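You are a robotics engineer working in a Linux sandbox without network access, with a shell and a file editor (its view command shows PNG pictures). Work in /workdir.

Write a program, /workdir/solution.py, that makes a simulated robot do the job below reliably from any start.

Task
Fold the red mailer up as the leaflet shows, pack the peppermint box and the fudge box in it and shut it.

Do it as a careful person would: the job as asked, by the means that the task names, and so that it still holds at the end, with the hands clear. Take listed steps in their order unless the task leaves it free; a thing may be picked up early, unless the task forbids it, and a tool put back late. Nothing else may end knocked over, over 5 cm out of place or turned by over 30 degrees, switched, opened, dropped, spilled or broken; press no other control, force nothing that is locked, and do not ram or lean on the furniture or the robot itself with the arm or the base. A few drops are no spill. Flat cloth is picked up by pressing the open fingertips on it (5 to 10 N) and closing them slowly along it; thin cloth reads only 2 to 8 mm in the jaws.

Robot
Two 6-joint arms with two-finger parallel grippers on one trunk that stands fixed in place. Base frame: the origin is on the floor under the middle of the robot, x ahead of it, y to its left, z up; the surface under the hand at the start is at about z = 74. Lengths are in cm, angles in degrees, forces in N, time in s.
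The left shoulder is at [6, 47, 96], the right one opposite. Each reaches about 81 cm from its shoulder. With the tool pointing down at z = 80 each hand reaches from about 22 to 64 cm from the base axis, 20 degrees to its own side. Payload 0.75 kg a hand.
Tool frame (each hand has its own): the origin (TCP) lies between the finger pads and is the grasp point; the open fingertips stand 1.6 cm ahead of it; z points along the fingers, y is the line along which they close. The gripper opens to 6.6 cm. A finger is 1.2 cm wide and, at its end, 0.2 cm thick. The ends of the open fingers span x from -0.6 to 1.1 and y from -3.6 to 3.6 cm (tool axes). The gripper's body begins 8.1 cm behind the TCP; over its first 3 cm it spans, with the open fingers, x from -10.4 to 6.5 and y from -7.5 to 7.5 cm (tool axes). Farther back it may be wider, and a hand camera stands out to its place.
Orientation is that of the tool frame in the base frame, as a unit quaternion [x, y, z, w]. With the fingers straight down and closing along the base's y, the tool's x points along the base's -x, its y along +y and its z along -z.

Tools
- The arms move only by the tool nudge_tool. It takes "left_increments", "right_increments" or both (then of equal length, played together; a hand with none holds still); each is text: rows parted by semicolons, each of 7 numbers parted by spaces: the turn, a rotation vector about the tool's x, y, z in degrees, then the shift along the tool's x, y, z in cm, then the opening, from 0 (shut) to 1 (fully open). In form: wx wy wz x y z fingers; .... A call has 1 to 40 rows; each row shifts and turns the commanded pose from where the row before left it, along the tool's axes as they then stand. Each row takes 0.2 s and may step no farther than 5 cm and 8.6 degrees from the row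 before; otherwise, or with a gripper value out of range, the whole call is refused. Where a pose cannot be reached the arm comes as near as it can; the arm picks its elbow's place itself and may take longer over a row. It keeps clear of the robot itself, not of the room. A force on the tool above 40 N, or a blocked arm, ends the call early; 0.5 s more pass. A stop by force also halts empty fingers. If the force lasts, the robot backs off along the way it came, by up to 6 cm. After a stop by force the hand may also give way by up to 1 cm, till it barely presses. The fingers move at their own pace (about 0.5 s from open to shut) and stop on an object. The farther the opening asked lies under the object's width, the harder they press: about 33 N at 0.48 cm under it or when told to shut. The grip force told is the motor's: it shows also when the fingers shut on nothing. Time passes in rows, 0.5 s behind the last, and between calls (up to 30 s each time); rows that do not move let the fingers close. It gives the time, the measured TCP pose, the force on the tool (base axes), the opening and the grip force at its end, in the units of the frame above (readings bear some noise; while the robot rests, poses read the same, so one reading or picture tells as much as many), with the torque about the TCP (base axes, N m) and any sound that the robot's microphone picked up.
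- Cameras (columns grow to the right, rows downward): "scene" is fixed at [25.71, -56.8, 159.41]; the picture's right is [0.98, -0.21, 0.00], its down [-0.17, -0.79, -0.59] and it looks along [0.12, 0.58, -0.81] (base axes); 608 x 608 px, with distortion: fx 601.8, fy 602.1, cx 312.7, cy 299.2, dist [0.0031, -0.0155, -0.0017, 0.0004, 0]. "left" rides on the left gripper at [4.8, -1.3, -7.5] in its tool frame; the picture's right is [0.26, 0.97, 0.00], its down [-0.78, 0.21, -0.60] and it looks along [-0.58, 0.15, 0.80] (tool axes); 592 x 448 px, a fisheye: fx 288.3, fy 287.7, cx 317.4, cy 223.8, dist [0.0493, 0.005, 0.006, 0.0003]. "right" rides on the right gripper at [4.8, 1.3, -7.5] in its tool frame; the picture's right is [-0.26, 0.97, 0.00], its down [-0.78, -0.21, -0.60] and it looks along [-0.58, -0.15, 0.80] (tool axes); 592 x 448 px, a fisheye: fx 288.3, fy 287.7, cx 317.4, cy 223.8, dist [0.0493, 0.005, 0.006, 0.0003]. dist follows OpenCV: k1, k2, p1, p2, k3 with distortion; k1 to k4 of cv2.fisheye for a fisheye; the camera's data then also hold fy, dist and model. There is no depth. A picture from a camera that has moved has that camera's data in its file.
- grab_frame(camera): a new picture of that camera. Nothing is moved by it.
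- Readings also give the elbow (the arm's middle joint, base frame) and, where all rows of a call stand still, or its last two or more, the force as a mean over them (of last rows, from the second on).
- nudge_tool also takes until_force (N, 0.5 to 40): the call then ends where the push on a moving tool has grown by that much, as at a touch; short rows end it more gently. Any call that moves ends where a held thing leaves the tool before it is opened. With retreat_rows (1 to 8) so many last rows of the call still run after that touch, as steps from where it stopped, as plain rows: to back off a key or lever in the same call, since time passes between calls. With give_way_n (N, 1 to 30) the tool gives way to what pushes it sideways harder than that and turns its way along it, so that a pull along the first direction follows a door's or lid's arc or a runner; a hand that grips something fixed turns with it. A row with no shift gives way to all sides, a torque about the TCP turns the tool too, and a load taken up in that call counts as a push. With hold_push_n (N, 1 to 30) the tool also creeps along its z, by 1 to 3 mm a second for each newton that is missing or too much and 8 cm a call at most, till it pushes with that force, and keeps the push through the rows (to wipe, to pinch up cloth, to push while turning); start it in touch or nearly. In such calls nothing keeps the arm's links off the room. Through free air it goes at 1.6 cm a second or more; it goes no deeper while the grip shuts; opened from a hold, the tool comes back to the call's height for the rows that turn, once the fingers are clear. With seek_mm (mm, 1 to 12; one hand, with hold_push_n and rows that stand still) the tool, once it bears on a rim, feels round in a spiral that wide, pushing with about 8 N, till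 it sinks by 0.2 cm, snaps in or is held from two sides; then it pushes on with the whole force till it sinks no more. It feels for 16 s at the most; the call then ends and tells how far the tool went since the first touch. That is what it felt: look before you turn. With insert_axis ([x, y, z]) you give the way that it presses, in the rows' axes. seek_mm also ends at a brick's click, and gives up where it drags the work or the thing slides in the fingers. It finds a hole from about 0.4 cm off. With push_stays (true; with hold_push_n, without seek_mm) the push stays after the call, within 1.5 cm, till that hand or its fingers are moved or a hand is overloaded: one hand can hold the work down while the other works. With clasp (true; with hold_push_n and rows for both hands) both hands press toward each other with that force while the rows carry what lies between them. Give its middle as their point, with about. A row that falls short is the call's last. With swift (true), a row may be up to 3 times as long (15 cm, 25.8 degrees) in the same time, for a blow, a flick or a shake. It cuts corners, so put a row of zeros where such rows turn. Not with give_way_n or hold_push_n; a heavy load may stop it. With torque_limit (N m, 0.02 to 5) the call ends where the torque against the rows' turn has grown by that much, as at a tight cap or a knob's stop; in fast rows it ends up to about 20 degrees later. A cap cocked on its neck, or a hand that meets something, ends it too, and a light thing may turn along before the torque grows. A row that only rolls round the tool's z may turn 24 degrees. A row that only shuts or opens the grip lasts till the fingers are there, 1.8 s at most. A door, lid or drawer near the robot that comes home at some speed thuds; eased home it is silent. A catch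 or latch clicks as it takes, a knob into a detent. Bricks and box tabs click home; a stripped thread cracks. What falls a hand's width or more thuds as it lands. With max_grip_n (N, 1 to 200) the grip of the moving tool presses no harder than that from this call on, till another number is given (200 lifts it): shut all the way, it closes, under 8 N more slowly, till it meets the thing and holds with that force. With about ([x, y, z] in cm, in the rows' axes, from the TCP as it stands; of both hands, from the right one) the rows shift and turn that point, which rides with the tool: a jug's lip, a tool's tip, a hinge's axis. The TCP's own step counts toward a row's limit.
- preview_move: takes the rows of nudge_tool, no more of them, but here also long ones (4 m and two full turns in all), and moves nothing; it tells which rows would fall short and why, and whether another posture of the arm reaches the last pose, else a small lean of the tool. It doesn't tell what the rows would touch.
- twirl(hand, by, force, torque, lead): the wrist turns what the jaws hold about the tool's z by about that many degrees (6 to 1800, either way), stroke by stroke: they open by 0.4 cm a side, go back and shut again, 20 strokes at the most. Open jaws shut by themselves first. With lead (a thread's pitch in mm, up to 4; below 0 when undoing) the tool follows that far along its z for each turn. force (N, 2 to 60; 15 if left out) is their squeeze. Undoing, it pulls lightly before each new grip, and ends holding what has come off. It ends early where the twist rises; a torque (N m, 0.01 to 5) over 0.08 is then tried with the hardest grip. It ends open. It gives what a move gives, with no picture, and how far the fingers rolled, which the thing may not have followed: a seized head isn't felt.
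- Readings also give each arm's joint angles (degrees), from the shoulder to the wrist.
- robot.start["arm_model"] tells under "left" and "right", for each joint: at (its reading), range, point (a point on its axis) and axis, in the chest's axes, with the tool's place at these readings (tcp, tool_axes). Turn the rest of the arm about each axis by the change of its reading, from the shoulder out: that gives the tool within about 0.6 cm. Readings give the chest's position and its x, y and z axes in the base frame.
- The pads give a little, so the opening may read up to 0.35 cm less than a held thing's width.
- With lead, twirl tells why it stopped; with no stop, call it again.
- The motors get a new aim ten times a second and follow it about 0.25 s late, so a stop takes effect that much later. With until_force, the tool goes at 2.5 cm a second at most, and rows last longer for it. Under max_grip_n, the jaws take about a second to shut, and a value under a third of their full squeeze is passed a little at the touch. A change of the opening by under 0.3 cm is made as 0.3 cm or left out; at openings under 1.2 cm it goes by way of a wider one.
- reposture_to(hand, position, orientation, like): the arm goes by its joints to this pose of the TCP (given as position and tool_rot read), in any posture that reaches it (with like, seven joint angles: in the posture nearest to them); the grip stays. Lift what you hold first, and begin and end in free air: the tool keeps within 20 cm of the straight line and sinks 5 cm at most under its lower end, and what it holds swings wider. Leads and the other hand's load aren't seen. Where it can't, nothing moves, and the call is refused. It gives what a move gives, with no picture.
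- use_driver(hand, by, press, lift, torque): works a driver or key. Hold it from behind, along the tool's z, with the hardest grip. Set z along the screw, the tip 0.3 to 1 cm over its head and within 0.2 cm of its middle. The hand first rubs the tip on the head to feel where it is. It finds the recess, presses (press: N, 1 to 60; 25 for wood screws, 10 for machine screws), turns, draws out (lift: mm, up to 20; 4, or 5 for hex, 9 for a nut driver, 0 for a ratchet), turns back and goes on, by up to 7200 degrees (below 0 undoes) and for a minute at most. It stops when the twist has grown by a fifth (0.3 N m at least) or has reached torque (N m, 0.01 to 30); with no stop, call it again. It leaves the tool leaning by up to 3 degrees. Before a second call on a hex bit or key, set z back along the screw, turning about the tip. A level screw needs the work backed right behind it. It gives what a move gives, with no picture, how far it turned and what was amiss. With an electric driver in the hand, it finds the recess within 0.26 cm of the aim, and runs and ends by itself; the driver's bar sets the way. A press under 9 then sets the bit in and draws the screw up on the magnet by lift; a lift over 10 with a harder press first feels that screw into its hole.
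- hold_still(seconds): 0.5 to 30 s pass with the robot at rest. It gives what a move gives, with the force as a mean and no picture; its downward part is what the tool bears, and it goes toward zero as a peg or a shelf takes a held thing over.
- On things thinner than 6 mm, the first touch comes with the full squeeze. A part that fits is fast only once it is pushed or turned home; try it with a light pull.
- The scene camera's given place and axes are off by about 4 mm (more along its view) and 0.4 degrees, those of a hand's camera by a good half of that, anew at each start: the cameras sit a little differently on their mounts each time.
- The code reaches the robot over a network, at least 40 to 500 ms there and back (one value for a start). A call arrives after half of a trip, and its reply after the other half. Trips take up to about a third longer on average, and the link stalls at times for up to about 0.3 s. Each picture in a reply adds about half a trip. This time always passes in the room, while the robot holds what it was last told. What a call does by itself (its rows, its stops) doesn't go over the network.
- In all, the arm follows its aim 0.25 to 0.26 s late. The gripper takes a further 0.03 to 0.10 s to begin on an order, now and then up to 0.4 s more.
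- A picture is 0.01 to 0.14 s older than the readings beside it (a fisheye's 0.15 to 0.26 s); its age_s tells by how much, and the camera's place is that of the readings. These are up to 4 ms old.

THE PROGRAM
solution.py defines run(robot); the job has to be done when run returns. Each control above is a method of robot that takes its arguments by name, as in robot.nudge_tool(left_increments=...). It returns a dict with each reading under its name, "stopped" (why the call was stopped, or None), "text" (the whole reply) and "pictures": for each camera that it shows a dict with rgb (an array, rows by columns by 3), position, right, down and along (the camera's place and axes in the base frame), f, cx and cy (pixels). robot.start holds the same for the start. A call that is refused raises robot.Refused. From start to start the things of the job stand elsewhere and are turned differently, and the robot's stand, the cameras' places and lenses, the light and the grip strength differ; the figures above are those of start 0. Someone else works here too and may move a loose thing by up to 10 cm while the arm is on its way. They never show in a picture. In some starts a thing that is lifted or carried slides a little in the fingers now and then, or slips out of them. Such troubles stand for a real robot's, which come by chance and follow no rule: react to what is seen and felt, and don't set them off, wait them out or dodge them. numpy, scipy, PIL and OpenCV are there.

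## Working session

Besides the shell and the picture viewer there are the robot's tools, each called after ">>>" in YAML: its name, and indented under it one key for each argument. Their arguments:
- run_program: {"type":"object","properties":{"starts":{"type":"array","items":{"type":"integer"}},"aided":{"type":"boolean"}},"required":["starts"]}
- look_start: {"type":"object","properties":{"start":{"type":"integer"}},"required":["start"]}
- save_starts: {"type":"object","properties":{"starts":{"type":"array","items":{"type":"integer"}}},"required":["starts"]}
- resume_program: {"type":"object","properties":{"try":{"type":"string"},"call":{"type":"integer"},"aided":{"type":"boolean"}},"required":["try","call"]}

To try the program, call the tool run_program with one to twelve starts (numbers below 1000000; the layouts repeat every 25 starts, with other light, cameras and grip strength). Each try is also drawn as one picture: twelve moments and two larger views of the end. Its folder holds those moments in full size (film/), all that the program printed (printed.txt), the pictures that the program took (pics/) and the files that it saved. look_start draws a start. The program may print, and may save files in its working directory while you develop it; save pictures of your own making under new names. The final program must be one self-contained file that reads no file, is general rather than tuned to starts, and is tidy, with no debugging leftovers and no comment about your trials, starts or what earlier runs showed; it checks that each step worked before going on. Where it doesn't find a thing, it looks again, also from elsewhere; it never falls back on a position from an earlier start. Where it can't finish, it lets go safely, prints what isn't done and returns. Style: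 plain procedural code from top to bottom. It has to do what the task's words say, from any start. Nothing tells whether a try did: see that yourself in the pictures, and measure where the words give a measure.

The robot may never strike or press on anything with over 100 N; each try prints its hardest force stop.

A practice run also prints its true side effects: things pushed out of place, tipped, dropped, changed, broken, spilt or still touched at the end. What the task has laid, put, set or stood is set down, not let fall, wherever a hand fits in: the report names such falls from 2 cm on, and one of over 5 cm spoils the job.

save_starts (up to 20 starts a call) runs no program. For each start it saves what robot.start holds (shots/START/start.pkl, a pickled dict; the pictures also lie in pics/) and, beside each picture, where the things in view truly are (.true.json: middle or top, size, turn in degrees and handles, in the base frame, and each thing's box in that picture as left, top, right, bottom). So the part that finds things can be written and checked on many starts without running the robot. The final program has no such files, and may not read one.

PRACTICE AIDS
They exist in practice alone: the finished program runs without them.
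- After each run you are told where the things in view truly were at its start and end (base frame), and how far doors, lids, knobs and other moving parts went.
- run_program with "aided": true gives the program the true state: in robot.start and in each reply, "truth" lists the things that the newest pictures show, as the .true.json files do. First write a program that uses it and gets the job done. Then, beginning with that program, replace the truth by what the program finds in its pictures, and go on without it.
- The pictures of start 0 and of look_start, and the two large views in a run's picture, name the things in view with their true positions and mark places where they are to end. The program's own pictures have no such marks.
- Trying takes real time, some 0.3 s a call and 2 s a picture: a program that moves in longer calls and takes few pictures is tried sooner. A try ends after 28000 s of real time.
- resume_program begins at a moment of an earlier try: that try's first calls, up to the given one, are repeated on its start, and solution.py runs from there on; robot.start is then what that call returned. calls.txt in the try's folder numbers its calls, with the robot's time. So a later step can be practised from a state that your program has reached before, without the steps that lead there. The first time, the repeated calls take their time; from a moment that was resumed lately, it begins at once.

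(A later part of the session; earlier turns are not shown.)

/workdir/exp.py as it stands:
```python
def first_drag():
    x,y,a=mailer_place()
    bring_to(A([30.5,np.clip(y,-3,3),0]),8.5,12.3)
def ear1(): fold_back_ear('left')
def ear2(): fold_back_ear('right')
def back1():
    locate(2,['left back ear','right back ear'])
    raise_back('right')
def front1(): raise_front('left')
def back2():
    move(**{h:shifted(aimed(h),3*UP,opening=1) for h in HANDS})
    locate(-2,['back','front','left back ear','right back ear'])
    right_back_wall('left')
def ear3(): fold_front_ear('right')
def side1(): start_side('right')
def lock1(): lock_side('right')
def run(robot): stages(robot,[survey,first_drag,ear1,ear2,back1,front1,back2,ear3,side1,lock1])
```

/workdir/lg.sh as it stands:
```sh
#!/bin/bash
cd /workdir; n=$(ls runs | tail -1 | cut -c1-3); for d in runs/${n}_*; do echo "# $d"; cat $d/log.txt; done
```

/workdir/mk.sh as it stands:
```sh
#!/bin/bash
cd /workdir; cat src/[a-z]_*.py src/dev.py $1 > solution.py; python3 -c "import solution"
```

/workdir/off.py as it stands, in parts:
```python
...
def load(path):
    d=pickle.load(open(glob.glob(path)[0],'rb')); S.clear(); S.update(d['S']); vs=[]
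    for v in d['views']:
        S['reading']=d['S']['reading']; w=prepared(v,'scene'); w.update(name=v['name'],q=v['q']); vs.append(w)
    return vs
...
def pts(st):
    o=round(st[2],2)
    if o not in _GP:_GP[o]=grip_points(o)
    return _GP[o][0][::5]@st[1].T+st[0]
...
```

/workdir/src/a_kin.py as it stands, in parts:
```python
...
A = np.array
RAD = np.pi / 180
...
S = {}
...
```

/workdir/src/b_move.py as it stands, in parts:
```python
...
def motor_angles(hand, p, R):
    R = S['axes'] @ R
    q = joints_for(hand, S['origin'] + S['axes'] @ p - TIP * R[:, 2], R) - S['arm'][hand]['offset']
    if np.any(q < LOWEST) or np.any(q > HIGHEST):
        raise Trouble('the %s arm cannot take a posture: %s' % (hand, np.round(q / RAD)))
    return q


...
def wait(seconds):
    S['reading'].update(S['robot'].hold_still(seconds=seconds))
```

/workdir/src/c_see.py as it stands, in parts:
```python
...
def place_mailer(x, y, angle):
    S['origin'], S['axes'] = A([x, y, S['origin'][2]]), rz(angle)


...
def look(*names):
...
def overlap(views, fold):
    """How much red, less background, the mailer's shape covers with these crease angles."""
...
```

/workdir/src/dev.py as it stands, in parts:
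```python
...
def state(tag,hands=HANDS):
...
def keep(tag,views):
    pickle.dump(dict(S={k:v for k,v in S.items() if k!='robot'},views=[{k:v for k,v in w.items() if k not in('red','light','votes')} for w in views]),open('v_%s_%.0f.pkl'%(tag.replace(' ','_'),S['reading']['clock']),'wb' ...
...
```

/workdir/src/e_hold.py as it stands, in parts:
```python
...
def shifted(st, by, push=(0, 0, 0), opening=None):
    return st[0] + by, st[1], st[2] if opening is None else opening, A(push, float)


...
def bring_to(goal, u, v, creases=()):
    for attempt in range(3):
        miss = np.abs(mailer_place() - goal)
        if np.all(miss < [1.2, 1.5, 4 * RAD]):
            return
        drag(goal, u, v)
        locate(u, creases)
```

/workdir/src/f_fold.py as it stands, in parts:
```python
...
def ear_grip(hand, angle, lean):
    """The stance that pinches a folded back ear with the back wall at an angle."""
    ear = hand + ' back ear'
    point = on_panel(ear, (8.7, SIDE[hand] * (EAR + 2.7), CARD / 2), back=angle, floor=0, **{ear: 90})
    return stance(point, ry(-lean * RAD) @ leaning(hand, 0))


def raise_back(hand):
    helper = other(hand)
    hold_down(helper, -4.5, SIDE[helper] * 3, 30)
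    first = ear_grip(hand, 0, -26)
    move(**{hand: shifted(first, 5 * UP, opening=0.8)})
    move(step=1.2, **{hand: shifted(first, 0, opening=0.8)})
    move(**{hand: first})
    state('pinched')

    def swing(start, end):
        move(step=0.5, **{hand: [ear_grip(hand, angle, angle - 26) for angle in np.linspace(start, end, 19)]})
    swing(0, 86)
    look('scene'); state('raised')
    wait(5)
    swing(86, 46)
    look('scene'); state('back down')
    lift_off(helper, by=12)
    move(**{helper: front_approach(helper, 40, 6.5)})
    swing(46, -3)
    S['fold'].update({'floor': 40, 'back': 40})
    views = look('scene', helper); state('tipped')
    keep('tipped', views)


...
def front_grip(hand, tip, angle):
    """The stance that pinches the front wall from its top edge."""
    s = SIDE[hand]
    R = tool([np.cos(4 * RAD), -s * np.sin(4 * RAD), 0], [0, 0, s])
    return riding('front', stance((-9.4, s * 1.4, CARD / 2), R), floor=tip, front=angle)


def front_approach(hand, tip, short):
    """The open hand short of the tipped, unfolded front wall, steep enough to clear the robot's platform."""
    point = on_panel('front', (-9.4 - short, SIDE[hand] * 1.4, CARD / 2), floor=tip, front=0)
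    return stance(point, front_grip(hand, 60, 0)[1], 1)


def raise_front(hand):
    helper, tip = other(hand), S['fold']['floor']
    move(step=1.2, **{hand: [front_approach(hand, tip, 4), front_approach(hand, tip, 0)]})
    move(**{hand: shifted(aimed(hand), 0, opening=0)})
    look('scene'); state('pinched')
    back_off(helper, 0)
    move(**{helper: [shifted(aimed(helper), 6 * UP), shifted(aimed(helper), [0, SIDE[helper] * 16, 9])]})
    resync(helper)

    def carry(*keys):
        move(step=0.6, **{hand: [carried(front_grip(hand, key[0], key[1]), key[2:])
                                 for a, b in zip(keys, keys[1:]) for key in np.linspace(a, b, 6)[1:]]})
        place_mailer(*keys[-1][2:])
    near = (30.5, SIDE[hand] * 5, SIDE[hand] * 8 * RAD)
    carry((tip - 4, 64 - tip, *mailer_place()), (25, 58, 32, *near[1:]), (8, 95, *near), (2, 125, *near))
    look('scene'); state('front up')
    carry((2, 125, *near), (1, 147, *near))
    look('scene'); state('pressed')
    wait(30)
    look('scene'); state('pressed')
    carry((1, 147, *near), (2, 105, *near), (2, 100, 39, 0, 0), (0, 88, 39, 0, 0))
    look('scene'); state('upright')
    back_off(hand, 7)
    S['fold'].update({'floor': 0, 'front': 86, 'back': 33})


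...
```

View /workdir/pics/o.png

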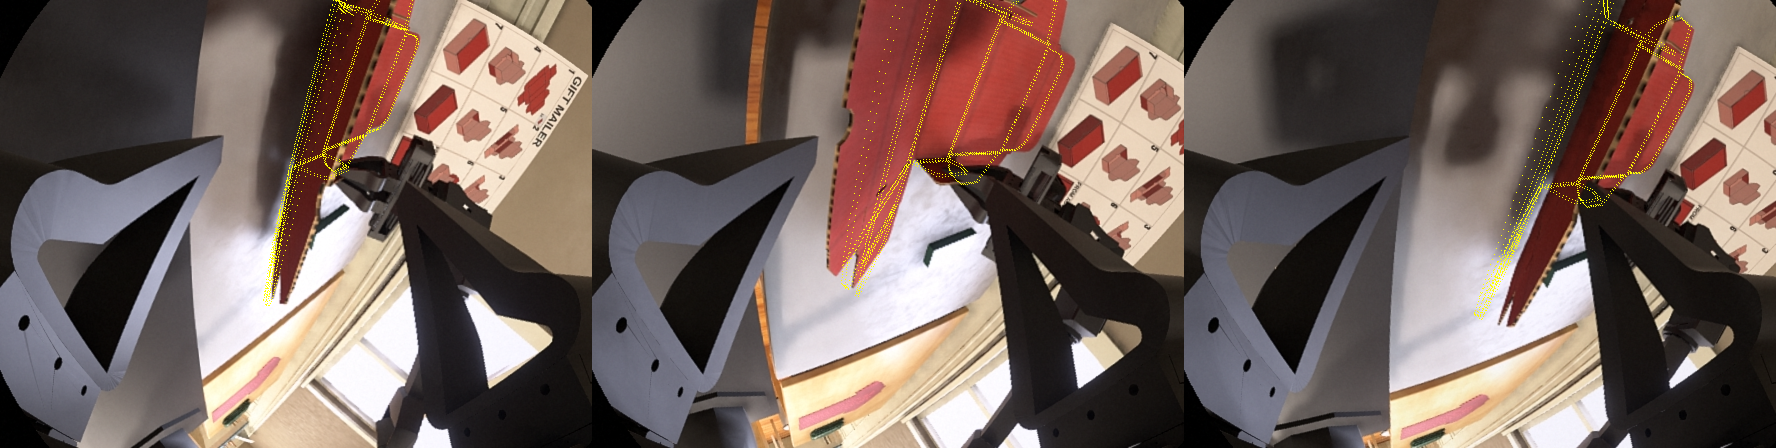

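```bash
cd /workdir && python3 - <<'E'
s=open('src/f_fold.py').read()
s=s.replace("first = ear_grip(hand, 0, -26)","first = ear_grip(hand, 0, -30)")
s=s.replace("ear_grip(hand, angle, angle - 26)","ear_grip(hand, angle, angle - 30)")
s=s.replace("swing(0, 86)","swing(0, 85)").replace("swing(86, 46)","swing(85, 46)").replace("    wait(5)\n    swing(85","    wait(15)\n    swing(85")
s=s.replace("""    swing(46, -3)
    S['fold'].update({'floor': 40, 'back': 40})
    views = look('scene', helper); state('tipped')
    keep('tipped', views)
""","""    swing(46, -2)
    views = look(helper)
    tip = max(np.arange(26, 58), key=lambda angle: overlap(views, {**S['fold'], 'floor': angle, 'back': angle}))
    S['fold'].update({'floor': tip, 'back': tip})
    look('scene'); state('tipped %d' % tip)
""")
s=s.replace("front_grip(hand, 60, 0)[1], 1)","front_grip(hand, 63, 0)[1], 0.75)").replace("64 - tip","67 - tip")
s=s.replace("front_approach(helper, 40, 6.5)","shifted(front_approach(helper, 42, 7), 0, opening=1)")
open('src/f_fold.py','w').write(s)
s=open('exp.py').read()
s=s.replace("A([30.5,np.clip(y,-3,3),0])","A([31,-3.5,0])")
open('exp.py','w').write(s)
E
./mk.sh exp.py; cat > t.py <<'E'
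from off import *
d=pickle.load(open(sorted(glob.glob('runs/039_start7/ck_*.pkl'))[0],'rb')); S.update(d['S'])
def plat(st):
    B=pts(st)@S['axes'].T+S['origin']; return round(np.hypot(np.maximum(B[:,0]-17,0),np.maximum(B[:,2]-83,0)).min(),1)
for X,Y,a in ((30,-3.5,0),(31,-3.5,0),(32,-2,-4),(32,-2,4)):
  place_mailer(X,Y,a*RAD); S['fold']['floor']=0
  print(X,Y,a,[(t,plat(front_approach('left',t,0))) for t in (35,40,46)],plat(ear_grip('right',85,55)),motor_angles('right',*ear_grip('right',-2,-32)[:2])/RAD)
E
python3 t.py
```

```text
30 -3.5 0 [(35, np.float64(1.5)), (40, np.float64(2.8)), (46, np.float64(4.4))] 1.8 [37.32 57.2  57.5  18.98 91.49 34.47]
31 -3.5 0 [(35, np.float64(2.1)), (40, np.float64(3.5)), (46, np.float64(5.0))] 2.4 [36.7  59.18 53.48 18.75 93.61 34.59]
32 -2 -4 [(35, np.float64(2.9)), (40, np.float64(4.2)), (46, np.float64(5.8))] 2.5 [36.62 59.97 51.87 20.45 93.17 38.3 ]Traceback (most recent call last):
  File "/workdir/t.py", line 7, in <module>
    print(X,Y,a,[(t,plat(front_approach('left',t,0))) for t in (35,40,46)],plat(ear_grip('right',85,55)),motor_angles('right',*ear_grip('right',-2,-32)[:2])/RAD)
                                                                                                         ~~~~~~~~~~~~^^^^^^^^^^^^^^^^^^^^^^^^^^^^^^^^^^^^^^^
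  File "/workdir/solution.py", line 133, in motor_angles
    raise Trouble('the %s arm cannot take a posture: %s' % (hand, np.round(q / RAD)))
solution.Trouble: the right arm cannot take a posture: [ 38.  70.  32.  18. 105.  36.]
```

```bash
cd /workdir && sed -i 's/A(\[31,-3.5,0\])/A([31.2,-4,-2*RAD])/' exp.py && sed -i 's/\[1.2, 1.5, 4 \* RAD\]/[0.8, 1.2, 2.5 * RAD]/; s/for attempt in range(3):\n        miss/X/' src/e_hold.py && ./mk.sh exp.py
```

```text
(no output)
```

>>> run_program:
  starts: [7,0]
  aided: true

```text
start 7: the program ran to its end; ended at 418 s after 188 calls; force stops 0; side effects: none; picture: runs/043_start7/film.png
truly, at the start (base frame, cm): red mailer middle [35.3, -4.2, 74.1], turned -81.0 degrees; peppermint box middle [45.3, 26.8, 74.8], turned -57.0 degrees; red mailer inside top [35.7, -4.2, 74.3], turned -81.0 degrees; fudge box middle [53.4, -30.3, 74.9], turned 10.0 degrees; red mailer right wall top middle [38.0, -20.5, 74.1], turned to 0.0 degrees (shut 90.0, open 0.0); red mailer right inner wall middle [38.6, -23.9, 74.1], turned to 0.0 degrees (shut 90.0, open 0.0); red mailer right outer wall middle [37.4, -17.1, 74.1], turned to -0.0 degrees (shut 90.0, open 0.0); red mailer right front ear middle [28.7, -17.5, 74.1], turned to -0.0 degrees (shut 90.0, open 0.0); red mailer right back ear middle [45.8, -14.7, 74.1], turned to 0.0 degrees (shut 90.0, open 0.0); red mailer left front ear middle [24.8, 6.2, 74.1], turned to -0.0 degrees (shut 90.0, open 0.0); red mailer left wall top middle [32.6, 12.0, 74.1], turned to 0.0 degrees (shut 90.0, open 0.0); red mailer left outer wall middle [33.2, 8.6, 74.1], turned to -0.0 degrees (shut 90.0, open 0.0); red mailer left inner wall middle [32.0, 15.4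, 74.1], turned to 0.0 degrees (shut 90.0, open 0.0); red mailer front wall middle [26.6, -5.7, 74.1], turned to 0.0 degrees (shut 90.0, open 0.0); red mailer left back ear middle [41.9, 9.0, 74.1], turned to 0.0 degrees (shut 90.0, open 0.0); red mailer back wall middle [44.0, -2.8, 74.1], turned to -0.0 degrees (shut 90.0, open 0.0)
truly, at the end (base frame, cm): red mailer middle [39.2, -0.3, 75.7], turned -90.0 degrees; peppermint box middle [45.3, 26.8, 74.8], turned -57.0 degrees; red mailer inside top [39.7, -0.3, 75.8], turned -90.0 degrees; fudge box middle [53.4, -30.3, 74.9], turned 10.0 degrees; red mailer left front ear middle [34.2, 11.7, 80.3], turned to -5.0 degrees (shut 90.0, open 0.0); red mailer right front ear middle [34.2, -12.3, 80.3], turned to -5.0 degrees (shut 90.0, open 0.0); red mailer left outer wall middle [39.3, 12.7, 75.8], turned to 0.3 degrees (shut 90.0, open 0.0); red mailer right outer wall middle [39.2, -13.3, 75.8], turned to 0.4 degrees (shut 90.0, open 0.0); red mailer left wall top middle [39.3, 16.2, 75.8], turned to -0.1 degrees (shut 90.0, open 0.0); red mailer right wall top middle [39.2, -16.8, 75.8], turned to -0.0 degrees (shut 90.0, open 0.0); red mailer left inner wall middle [39.3, 19.6, 75.8], turned to -0.0 degrees (shut 90.0, open 0.0); red mailer right inner wall middle [39.2, -20.2, 75.8], turned to -0.0 degrees (shut 90.0, open 0.0); red mailer front wall middle [34.5, -0.3, 80.3], turned to 85.9 degrees (shut 90.0, open 0.0); red mailer right back ear middle [47.5, -9.8, 76.9], turned to 89.9 degrees (shut 90.0, open 0.0); red mailer left back ear middle [47.5, 8.7, 76.8], turned to 101.9 degrees (shut 90.0, open 0.0); red mailer back wall middle [47.8, -0.3, 74.4], turned to 19.9 degrees (shut 90.0, open 0.0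)
truly, parts that move: red mailer right wall top turns from 90 (shut) to 0 (open) degrees: 0 at the start, 0 to 0 on the way, -0 at the end; red mailer right inner wall turns from 90 (shut) to 0 (open) degrees: 0 at the start, 0 to 0 on the way, -0 at the end; red mailer right outer wall turns from 90 (shut) to 0 (open) degrees: -0 at the start, -0 to 0.5 on the way, 0.4 at the end; red mailer right front ear turns from 90 (shut) to 0 (open) degrees: -0 at the start, -16.2 to -0 on the way, -5 at the end; red mailer right back ear turns from 90 (shut) to 0 (open) degrees: 0 at the start, -0.2 to 172 on the way, 89.9 at the end; red mailer left front ear turns from 90 (shut) to 0 (open) degrees: -0 at the start, -16.2 to 0.1 on the way, -5 at the end; red mailer left wall top turns from 90 (shut) to 0 (open) degrees: 0 at the start, -0.1 to 0 on the way, -0.1 at the end; red mailer left outer wall turns from 90 (shut) to 0 (open) degrees: -0 at the start, -0 to 0.4 on the way, 0.3 at the end

start 0: the program ran to its end; ended at 426 s after 193 calls; force stops 0; side effects: none; picture: runs/043_start0/film.png
truly, at the start (base frame, cm): red mailer middle [31.7, -3.4, 74.1], turned -98.0 degrees; peppermint box middle [57.1, 24.1, 74.8], turned 10.0 degrees; red mailer inside top [32.1, -3.4, 74.3], turned -98.0 degrees; fudge box middle [39.4, -33.9, 74.9], turned 30.0 degrees; red mailer right outer wall middle [29.8, -16.2, 74.1], turned to -0.0 degrees (shut 90.0, open 0.0); red mailer right wall top middle [29.3, -19.7, 74.1], turned to 0.0 degrees (shut 90.0, open 0.0); red mailer right back ear middle [38.5, -16.5, 74.1], turned to 0.0 degrees (shut 90.0, open 0.0); red mailer right inner wall middle [28.8, -23.1, 74.1], turned to 0.0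 degrees (shut 90.0, open 0.0); red mailer right front ear middle [21.4, -14.0, 74.1], turned to -0.0 degrees (shut 90.0, open 0.0); red mailer back wall middle [40.4, -4.6, 74.1], turned to -0.0 degrees (shut 90.0, open 0.0); red mailer left front ear middle [24.8, 9.7, 74.1], turned to -0.0 degrees (shut 90.0, open 0.0); red mailer left outer wall middle [33.5, 9.5, 74.1], turned to -0.0 degrees (shut 90.0, open 0.0); red mailer front wall middle [23.0, -2.1, 74.1], turned to 0.0 degrees (shut 90.0, open 0.0); red mailer right lid wing middle [47.4, -16.8, 74.1], turned to 0.0 degrees (shut 90.0, open 0.0); red mailer left wall top middle [34.0, 12.9, 74.1], turned to 0.0 degrees (shut 90.0, open 0.0); red mailer left inner wall middle [34.5, 16.3, 74.1], turned to 0.0 degrees (shut 90.0, open 0.0)
truly, at the end (base frame, cm): red mailer middle [38.7, -0.3, 76.3], turned -90.0 degrees; peppermint box middle [57.1, 24.1, 74.8], turned 10.0 degrees; red mailer inside top [39.2, -0.3, 76.3], turned -90.0 degrees; fudge box middle [39.4, -33.9, 74.9], turned 30.0 degrees; red mailer right front ear middle [33.9, -12.3, 81.4], turned to -6.0 degrees (shut 90.0, open 0.0); red mailer left front ear middle [34.0, 11.7, 81.4], turned to -6.0 degrees (shut 90.0, open 0.0); red mailer right outer wall middle [38.7, -13.3, 76.3], turned to 0.5 degrees (shut 90.0, open 0.0); red mailer right wall top middle [38.8, -16.8, 76.3], turned to -0.1 degrees (shut 90.0, open 0.0); red mailer left outer wall middle [38.8, 12.7, 76.3], turned to 0.2 degrees (shut 90.0, open 0.0); red mailer left wall top middle [38.8, 16.2, 76.3], turned to -0.0 degrees (shut 90.0, open 0.0); red mailer right inner wall middle [38.8, -20.2, 76.4], turned to -0.0 degrees (shut 90.0, open 0.0); red mailer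 left inner wall middle [38.8, 19.6, 76.3], turned to -0.0 degrees (shut 90.0, open 0.0); red mailer front wall middle [34.2, -0.3, 81.4], turned to 82.0 degrees (shut 90.0, open 0.0); red mailer right back ear middle [47.0, -9.7, 76.7], turned to 90.7 degrees (shut 90.0, open 0.0); red mailer left back ear middle [47.0, 8.7, 76.6], turned to 102.2 degrees (shut 90.0, open 0.0); red mailer back wall middle [47.2, -0.3, 74.2], turned to 21.9 degrees (shut 90.0, open 0.0)
truly, parts that move: red mailer right outer wall turns from 90 (shut) to 0 (open) degrees: -0 at the start, -0 to 0.5 on the way, 0.5 at the end; red mailer right wall top turns from 90 (shut) to 0 (open) degrees: 0 at the start, -0.1 to 0 on the way, -0.1 at the end; red mailer right back ear turns from 90 (shut) to 0 (open) degrees: 0 at the start, -0.1 to 172 on the way, 90.7 at the end; red mailer right inner wall turns from 90 (shut) to 0 (open) degrees: 0 at the start, 0 to 0 on the way, -0 at the end; red mailer right front ear turns from 90 (shut) to 0 (open) degrees: -0 at the start, -17 to -0 on the way, -6 at the end; red mailer back wall turns from 90 (shut) to 0 (open) degrees: -0 at the start, -0 to 86.1 on the way, 21.9 at the end; red mailer left front ear turns from 90 (shut) to 0 (open) degrees: -0 at the start, -17 to 0.1 on the way, -6 at the end; red mailer left outer wall turns from 90 (shut) to 0 (open) degrees: -0 at the start, -0 to 0.5 on the way, 0.2 at the end
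```

```bash
cd /workdir && ./lg.sh | cut -c1-170 | grep -v "^down\|^closed\|^pushed\|^find\|^calib\|^located\|^    M"
```

```text
# runs/043_start0
== survey done, call 31, t=48 M(-0.3,-0.5,0.1,y0,t0) |l -0.9,13.5,13.5 e-0.2,0.2,-0.1 f3 |r 3.8,-14.6,14.3 e-0.1,-0.1,-0.2 f3 
== first_drag done, call 71, t=108 M(-0.5,-0.4,0.2,y-0,t0) |l 7.5,13.0,12.6 e-0.3,0.3,-1.4 f4 |r 8.7,-13.6,12.9 e-0.3,-0.3,-1.1 f4 
arc M(0.1,-0.1,0.2,y-1,t0) lbe=12 |l 8.5,13.8,1.3 e-0.1,0.9,-1.4 f14 w2.21 
arc M(0.1,-0.1,0.2,y-1,t0) lbe=30 |l 8.5,13.2,2.8 e-0.0,1.4,-1.4 f31 w2.26 
let go M(0.1,-0.3,0.2,y-1,t0) lbe=102 |l 8.1,14.9,11.6 e-0.2,0.1,-0.6 f13 |r 8.3,-3.5,11.3 e-0.2,-0.3,-1.3 f7 
== ear1 done, call 101, t=179 M(0.1,-0.3,0.2,y-1,t0) lbe=102 |l 8.1,14.9,11.6 e-0.2,0.2,-0.6 f13 |r 8.3,-3.4,11.4 e-0.2,-0.3,-1.3 f7 
arc M(0.5,-0.3,0.2,y-1,t0) lbe=102 rbe=18 |r 8.5,-13.3,2.0 e-0.0,-0.7,-0.9 f14 w2.54 
arc M(0.5,-0.3,0.2,y-1,t0) lbe=102 rbe=37 |r 8.5,-12.5,3.5 e0.0,-1.1,-0.9 f17 w2.60 
let go M(0.6,-0.3,0.2,y-1,t0) lbe=102 rbe=102 |l 8.5,3.3,11.4 e-0.1,0.4,-1.0 f8 |r 8.3,-14.9,11.9 e0.0,-0.2,-0.2 f12 
== ear2 done, call 131, t=257 M(0.6,-0.3,0.2,y-1,t0) lbe=102 rbe=102 |l 8.6,3.2,11.5 e-0.0,0.3,-0.9 f7 |r 8.3,-14.9,12.0 e0.0,-0.2,-0.2 f10 
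pinched M(-0.3,-0.6,0.1,y1,t0) lbe=102 rbe=91 |l -4.4,2.7,0.5 e0.0,-0.1,-0.0 f14 |r 8.6,-9.8,2.2 e-0.1,-0.3,-0.7 f20 w0.18 
raised M(-0.5,-0.8,0.1,y-1,t0) B=86 lbe=102 rbe=90 |l -4.5,2.7,0.5 e-0.1,-0.1,-0.0 f15 |r 3.7,-9.9,3.4 e0.5,-0.4,-0.0 f9 w0.18 
back down M(-0.5,-0.8,0.1,y-1,t0) B=46 lbe=102 rbe=91 |l -4.6,2.7,0.5 e-0.1,-0.1,-0.0 f16 |r 6.0,-10.0,3.7 e0.2,-0.5,-0.5 f14 w0.18 
tipped 45 M(1.4,-0.4,4.3,y-0,t44) B=42 L=2 lbe=102 rbe=91 |l -10.6,1.4,14.6 e0.1,-0.0,-0.3 f8 |r 8.7,-9.6,2.3 e-0.1,-0.1,-0.4 f17 w0.18 
== back1 done, call 162, t=341 M(1.4,-0.4,4.3,y-0,t44) B=42 L=2 lbe=102 rbe=91 |l -10.6,1.4,14.6 e0.1,-0.0,-0.3 f6 |r 8.7,-9.6,2.3 e-0.1,-0.1,-0.4 f16 w0.18 
pinched M(1.2,-0.5,4.0,y-0,t40) B=38 F=17 L=2 rbe=91 |l -4.6,1.4,10.6 e0.4,-0.0,-0.1 f12 w0.26 |r 8.7,-9.6,2.3 e-0.1,-0.1,-0.5 f12 w0.18 
front up M(-0.4,-0.4,0.4,y0,t2) B=41 F=124 lbe=102 rbe=91 |l -3.3,1.3,3.5 e0.0,-0.1,-0.0 f9 w0.19 |r 3.0,-35.3,10.7 e-0.3,-0.1,-1.0 f6 
pressed M(-0.3,-0.4,0.4,y0,t2) B=15 F=142 lbe=102 lfe=-11 rbe=91 rfe=-11 |l -2.5,1.2,2.8 e-0.0,-0.2,0.5 f20 w0.23 |r 3.0,-35.3,10.7 e-0.3,-0.1,-1.0 f5 
pressed M(-0.3,-0.5,0.4,y0,t2) B=11 F=144 lbe=102 lfe=-17 rbe=91 rfe=-17 |l -2.4,1.1,2.6 e0.1,-0.3,0.3 f7 w0.20 |r 2.9,-35.3,10.6 e-0.4,-0.1,-1.1 f1 
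upright M(-0.4,-0.3,0.1,y0,t0) B=20 F=88 lbe=102 lfe=-6 rbe=91 rfe=-6 |l -5.6,1.5,3.8 e0.2,0.1,-0.1 f19 w0.18 |r -0.7,-29.5,10.6 e-0.4,-0.2,-1.2 f1 
== front1 done, call 186, t=417 M(-0.3,-0.3,2.3,y0,t22) B=22 F=82 lbe=102 lfe=-6 rbe=91 rfe=-6 |l -5.9,2.1,10.3 e0.1,0.2,-0.6 f7 |r -0.7,-29.5,10.6 e-0.4,-0.2,-1.2 f1 
TROUBLE a place is out of reach of the left hand
# runs/043_start7
== survey done, call 31, t=44 M(0.1,-0.1,0.1,y-0,t0) |l 2.7,15.2,13.5 e-0.0,0.2,-0.2 f5 |r -1.7,-13.1,14.1 e-0.2,-0.1,-0.2 f3 
== first_drag done, call 58, t=85 M(0.1,-0.2,0.2,y0,t0) |l 8.1,13.0,12.7 e-0.4,0.3,-1.3 f3 |r 7.8,-13.5,13.2 e-0.3,-0.2,-0.8 f4 
arc M(0.5,0.1,0.2,y-1,t0) lbe=16 |l 8.7,13.7,1.7 e-0.1,0.8,-1.1 f15 w2.31 
arc M(0.5,0.1,0.2,y-1,t0) lbe=34 |l 8.7,12.9,3.1 e-0.1,1.2,-1.1 f30 w2.37 
let go M(0.3,-0.2,0.2,y-2,t0) lbe=102 |l 8.2,14.9,12.0 e-0.1,0.2,-0.2 f12 |r 7.8,-3.2,11.6 e-0.3,-0.1,-0.9 f8 
== ear1 done, call 88, t=156 M(0.3,-0.2,0.2,y-2,t0) lbe=102 |l 8.2,14.9,12.0 e-0.1,0.2,-0.1 f12 |r 7.9,-3.2,11.7 e-0.3,-0.1,-0.8 f7 
arc M(0.5,-0.5,0.2,y-1,t0) lbe=102 |r 8.3,-11.1,2.6 e-0.6,0.8,-0.4 f8 
arc M(0.6,-0.3,0.2,y-1,t0) lbe=102 rbe=23 |r 8.4,-13.4,2.4 e-0.0,-0.4,-0.4 f14 w2.37 
arc M(0.6,-0.3,0.2,y-1,t0) lbe=102 rbe=54 |r 8.4,-12.0,4.6 e0.0,-0.1,0.2 f17 w1.87 
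let go M(0.6,-0.1,0.2,y-1,t0) lbe=102 rbe=102 |l 8.2,3.5,11.7 e-0.1,0.3,-0.7 f7 |r 8.2,-14.8,12.1 e-0.1,-0.1,-0.0 f11 
== ear2 done, call 126, t=252 M(0.6,-0.1,0.2,y-1,t0) lbe=102 rbe=102 |l 8.3,3.5,11.8 e-0.1,0.3,-0.6 f8 |r 8.2,-14.9,12.1 e-0.1,-0.1,-0.0 f11 
pinched M(0.1,-0.4,0.1,y-0,t0) lbe=102 rbe=90 |l -4.5,2.7,0.5 e0.0,-0.1,-0.0 f15 |r 8.8,-9.8,2.5 e0.1,-0.3,-0.3 f5 w0.18 
raised M(0.1,-0.4,0.1,y-0,t0) B=85 lbe=102 rbe=92 |l -4.5,2.6,0.5 e0.0,-0.2,-0.0 f16 |r 3.8,-9.9,3.5 e0.6,-0.4,0.1 f8 w0.18 
back down M(0.1,-0.4,0.1,y-0,t0) B=46 lbe=102 rbe=91 |l -4.5,2.6,0.4 e-0.0,-0.2,-0.0 f16 |r 6.2,-9.9,4.0 e0.4,-0.4,-0.2 f15 w0.18 
tipped 45 M(1.7,-0.1,4.2,y1,t43) B=42 L=2 lbe=102 rbe=90 |l -10.7,1.3,14.7 e0.0,-0.1,-0.2 f9 |r 9.0,-9.6,2.6 e0.2,-0.1,-0.1 f22 w0.18 
== back1 done, call 157, t=335 M(1.7,-0.1,4.2,y1,t43) B=42 L=2 lbe=102 rbe=90 |l -10.7,1.3,14.7 e0.0,-0.1,-0.2 f8 |r 9.0,-9.6,2.6 e0.2,-0.1,-0.1 f19 w0.18 
pinched M(1.6,-0.3,4.0,y1,t41) B=40 F=16 L=1 rbe=90 |l -4.6,1.4,10.7 e0.4,-0.0,-0.1 f8 w0.26 |r 9.0,-9.6,2.6 e0.2,-0.1,-0.1 f15 w0.18 
front up M(0.5,-0.4,0.4,y0,t2) B=41 F=123 lbe=102 rbe=90 |l -3.3,1.4,3.4 e0.1,-0.0,-0.1 f17 w0.18 |r 4.4,-35.7,11.1 e-0.1,-0.2,-0.7 f5 
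pressed M(0.7,-0.4,0.4,y0,t3) B=16 F=141 lbe=102 lfe=-10 rbe=90 rfe=-10 |l -2.3,1.2,2.7 e0.1,-0.2,0.4 f20 w0.23 |r 4.4,-35.7,11.0 e-0.1,-0.2,-0.7 f4 
pressed M(0.7,-0.4,0.3,y0,t2) B=11 F=144 lbe=102 lfe=-16 rbe=90 rfe=-16 |l -2.3,1.2,2.5 e0.2,-0.2,0.2 f8 w0.21 |r 4.3,-35.7,10.8 e-0.2,-0.2,-0.9 f2 
upright M(0.0,-0.3,0.2,y0,t0) B=19 F=88 lbe=102 lfe=-5 rbe=90 rfe=-5 |l -5.8,1.4,3.7 e-0.0,0.0,-0.2 f21 w0.18 |r 0.8,-29.7,10.8 e-0.2,-0.2,-0.9 f2 
== front1 done, call 181, t=410 M(0.2,-0.3,1.7,y0,t16) B=20 F=86 lbe=102 lfe=-5 rbe=90 rfe=-5 |l -6.0,2.0,10.5 e-0.0,0.1,-0.4 f8 |r 0.8,-29.7,10.8 e-0.2,-0.2,-1.0 f1 
TROUBLE a place is out of reach of the left hand
```

```bash
cd /workdir && wc -l src/*.py exp.py
```

```text
   79 src/a_kin.py
  165 src/b_move.py
  283 src/c_see.py
   24 src/d_survey.py
   69 src/dev.py
   58 src/e_hold.py
  248 src/f_fold.py
   17 exp.py
  943 total
```

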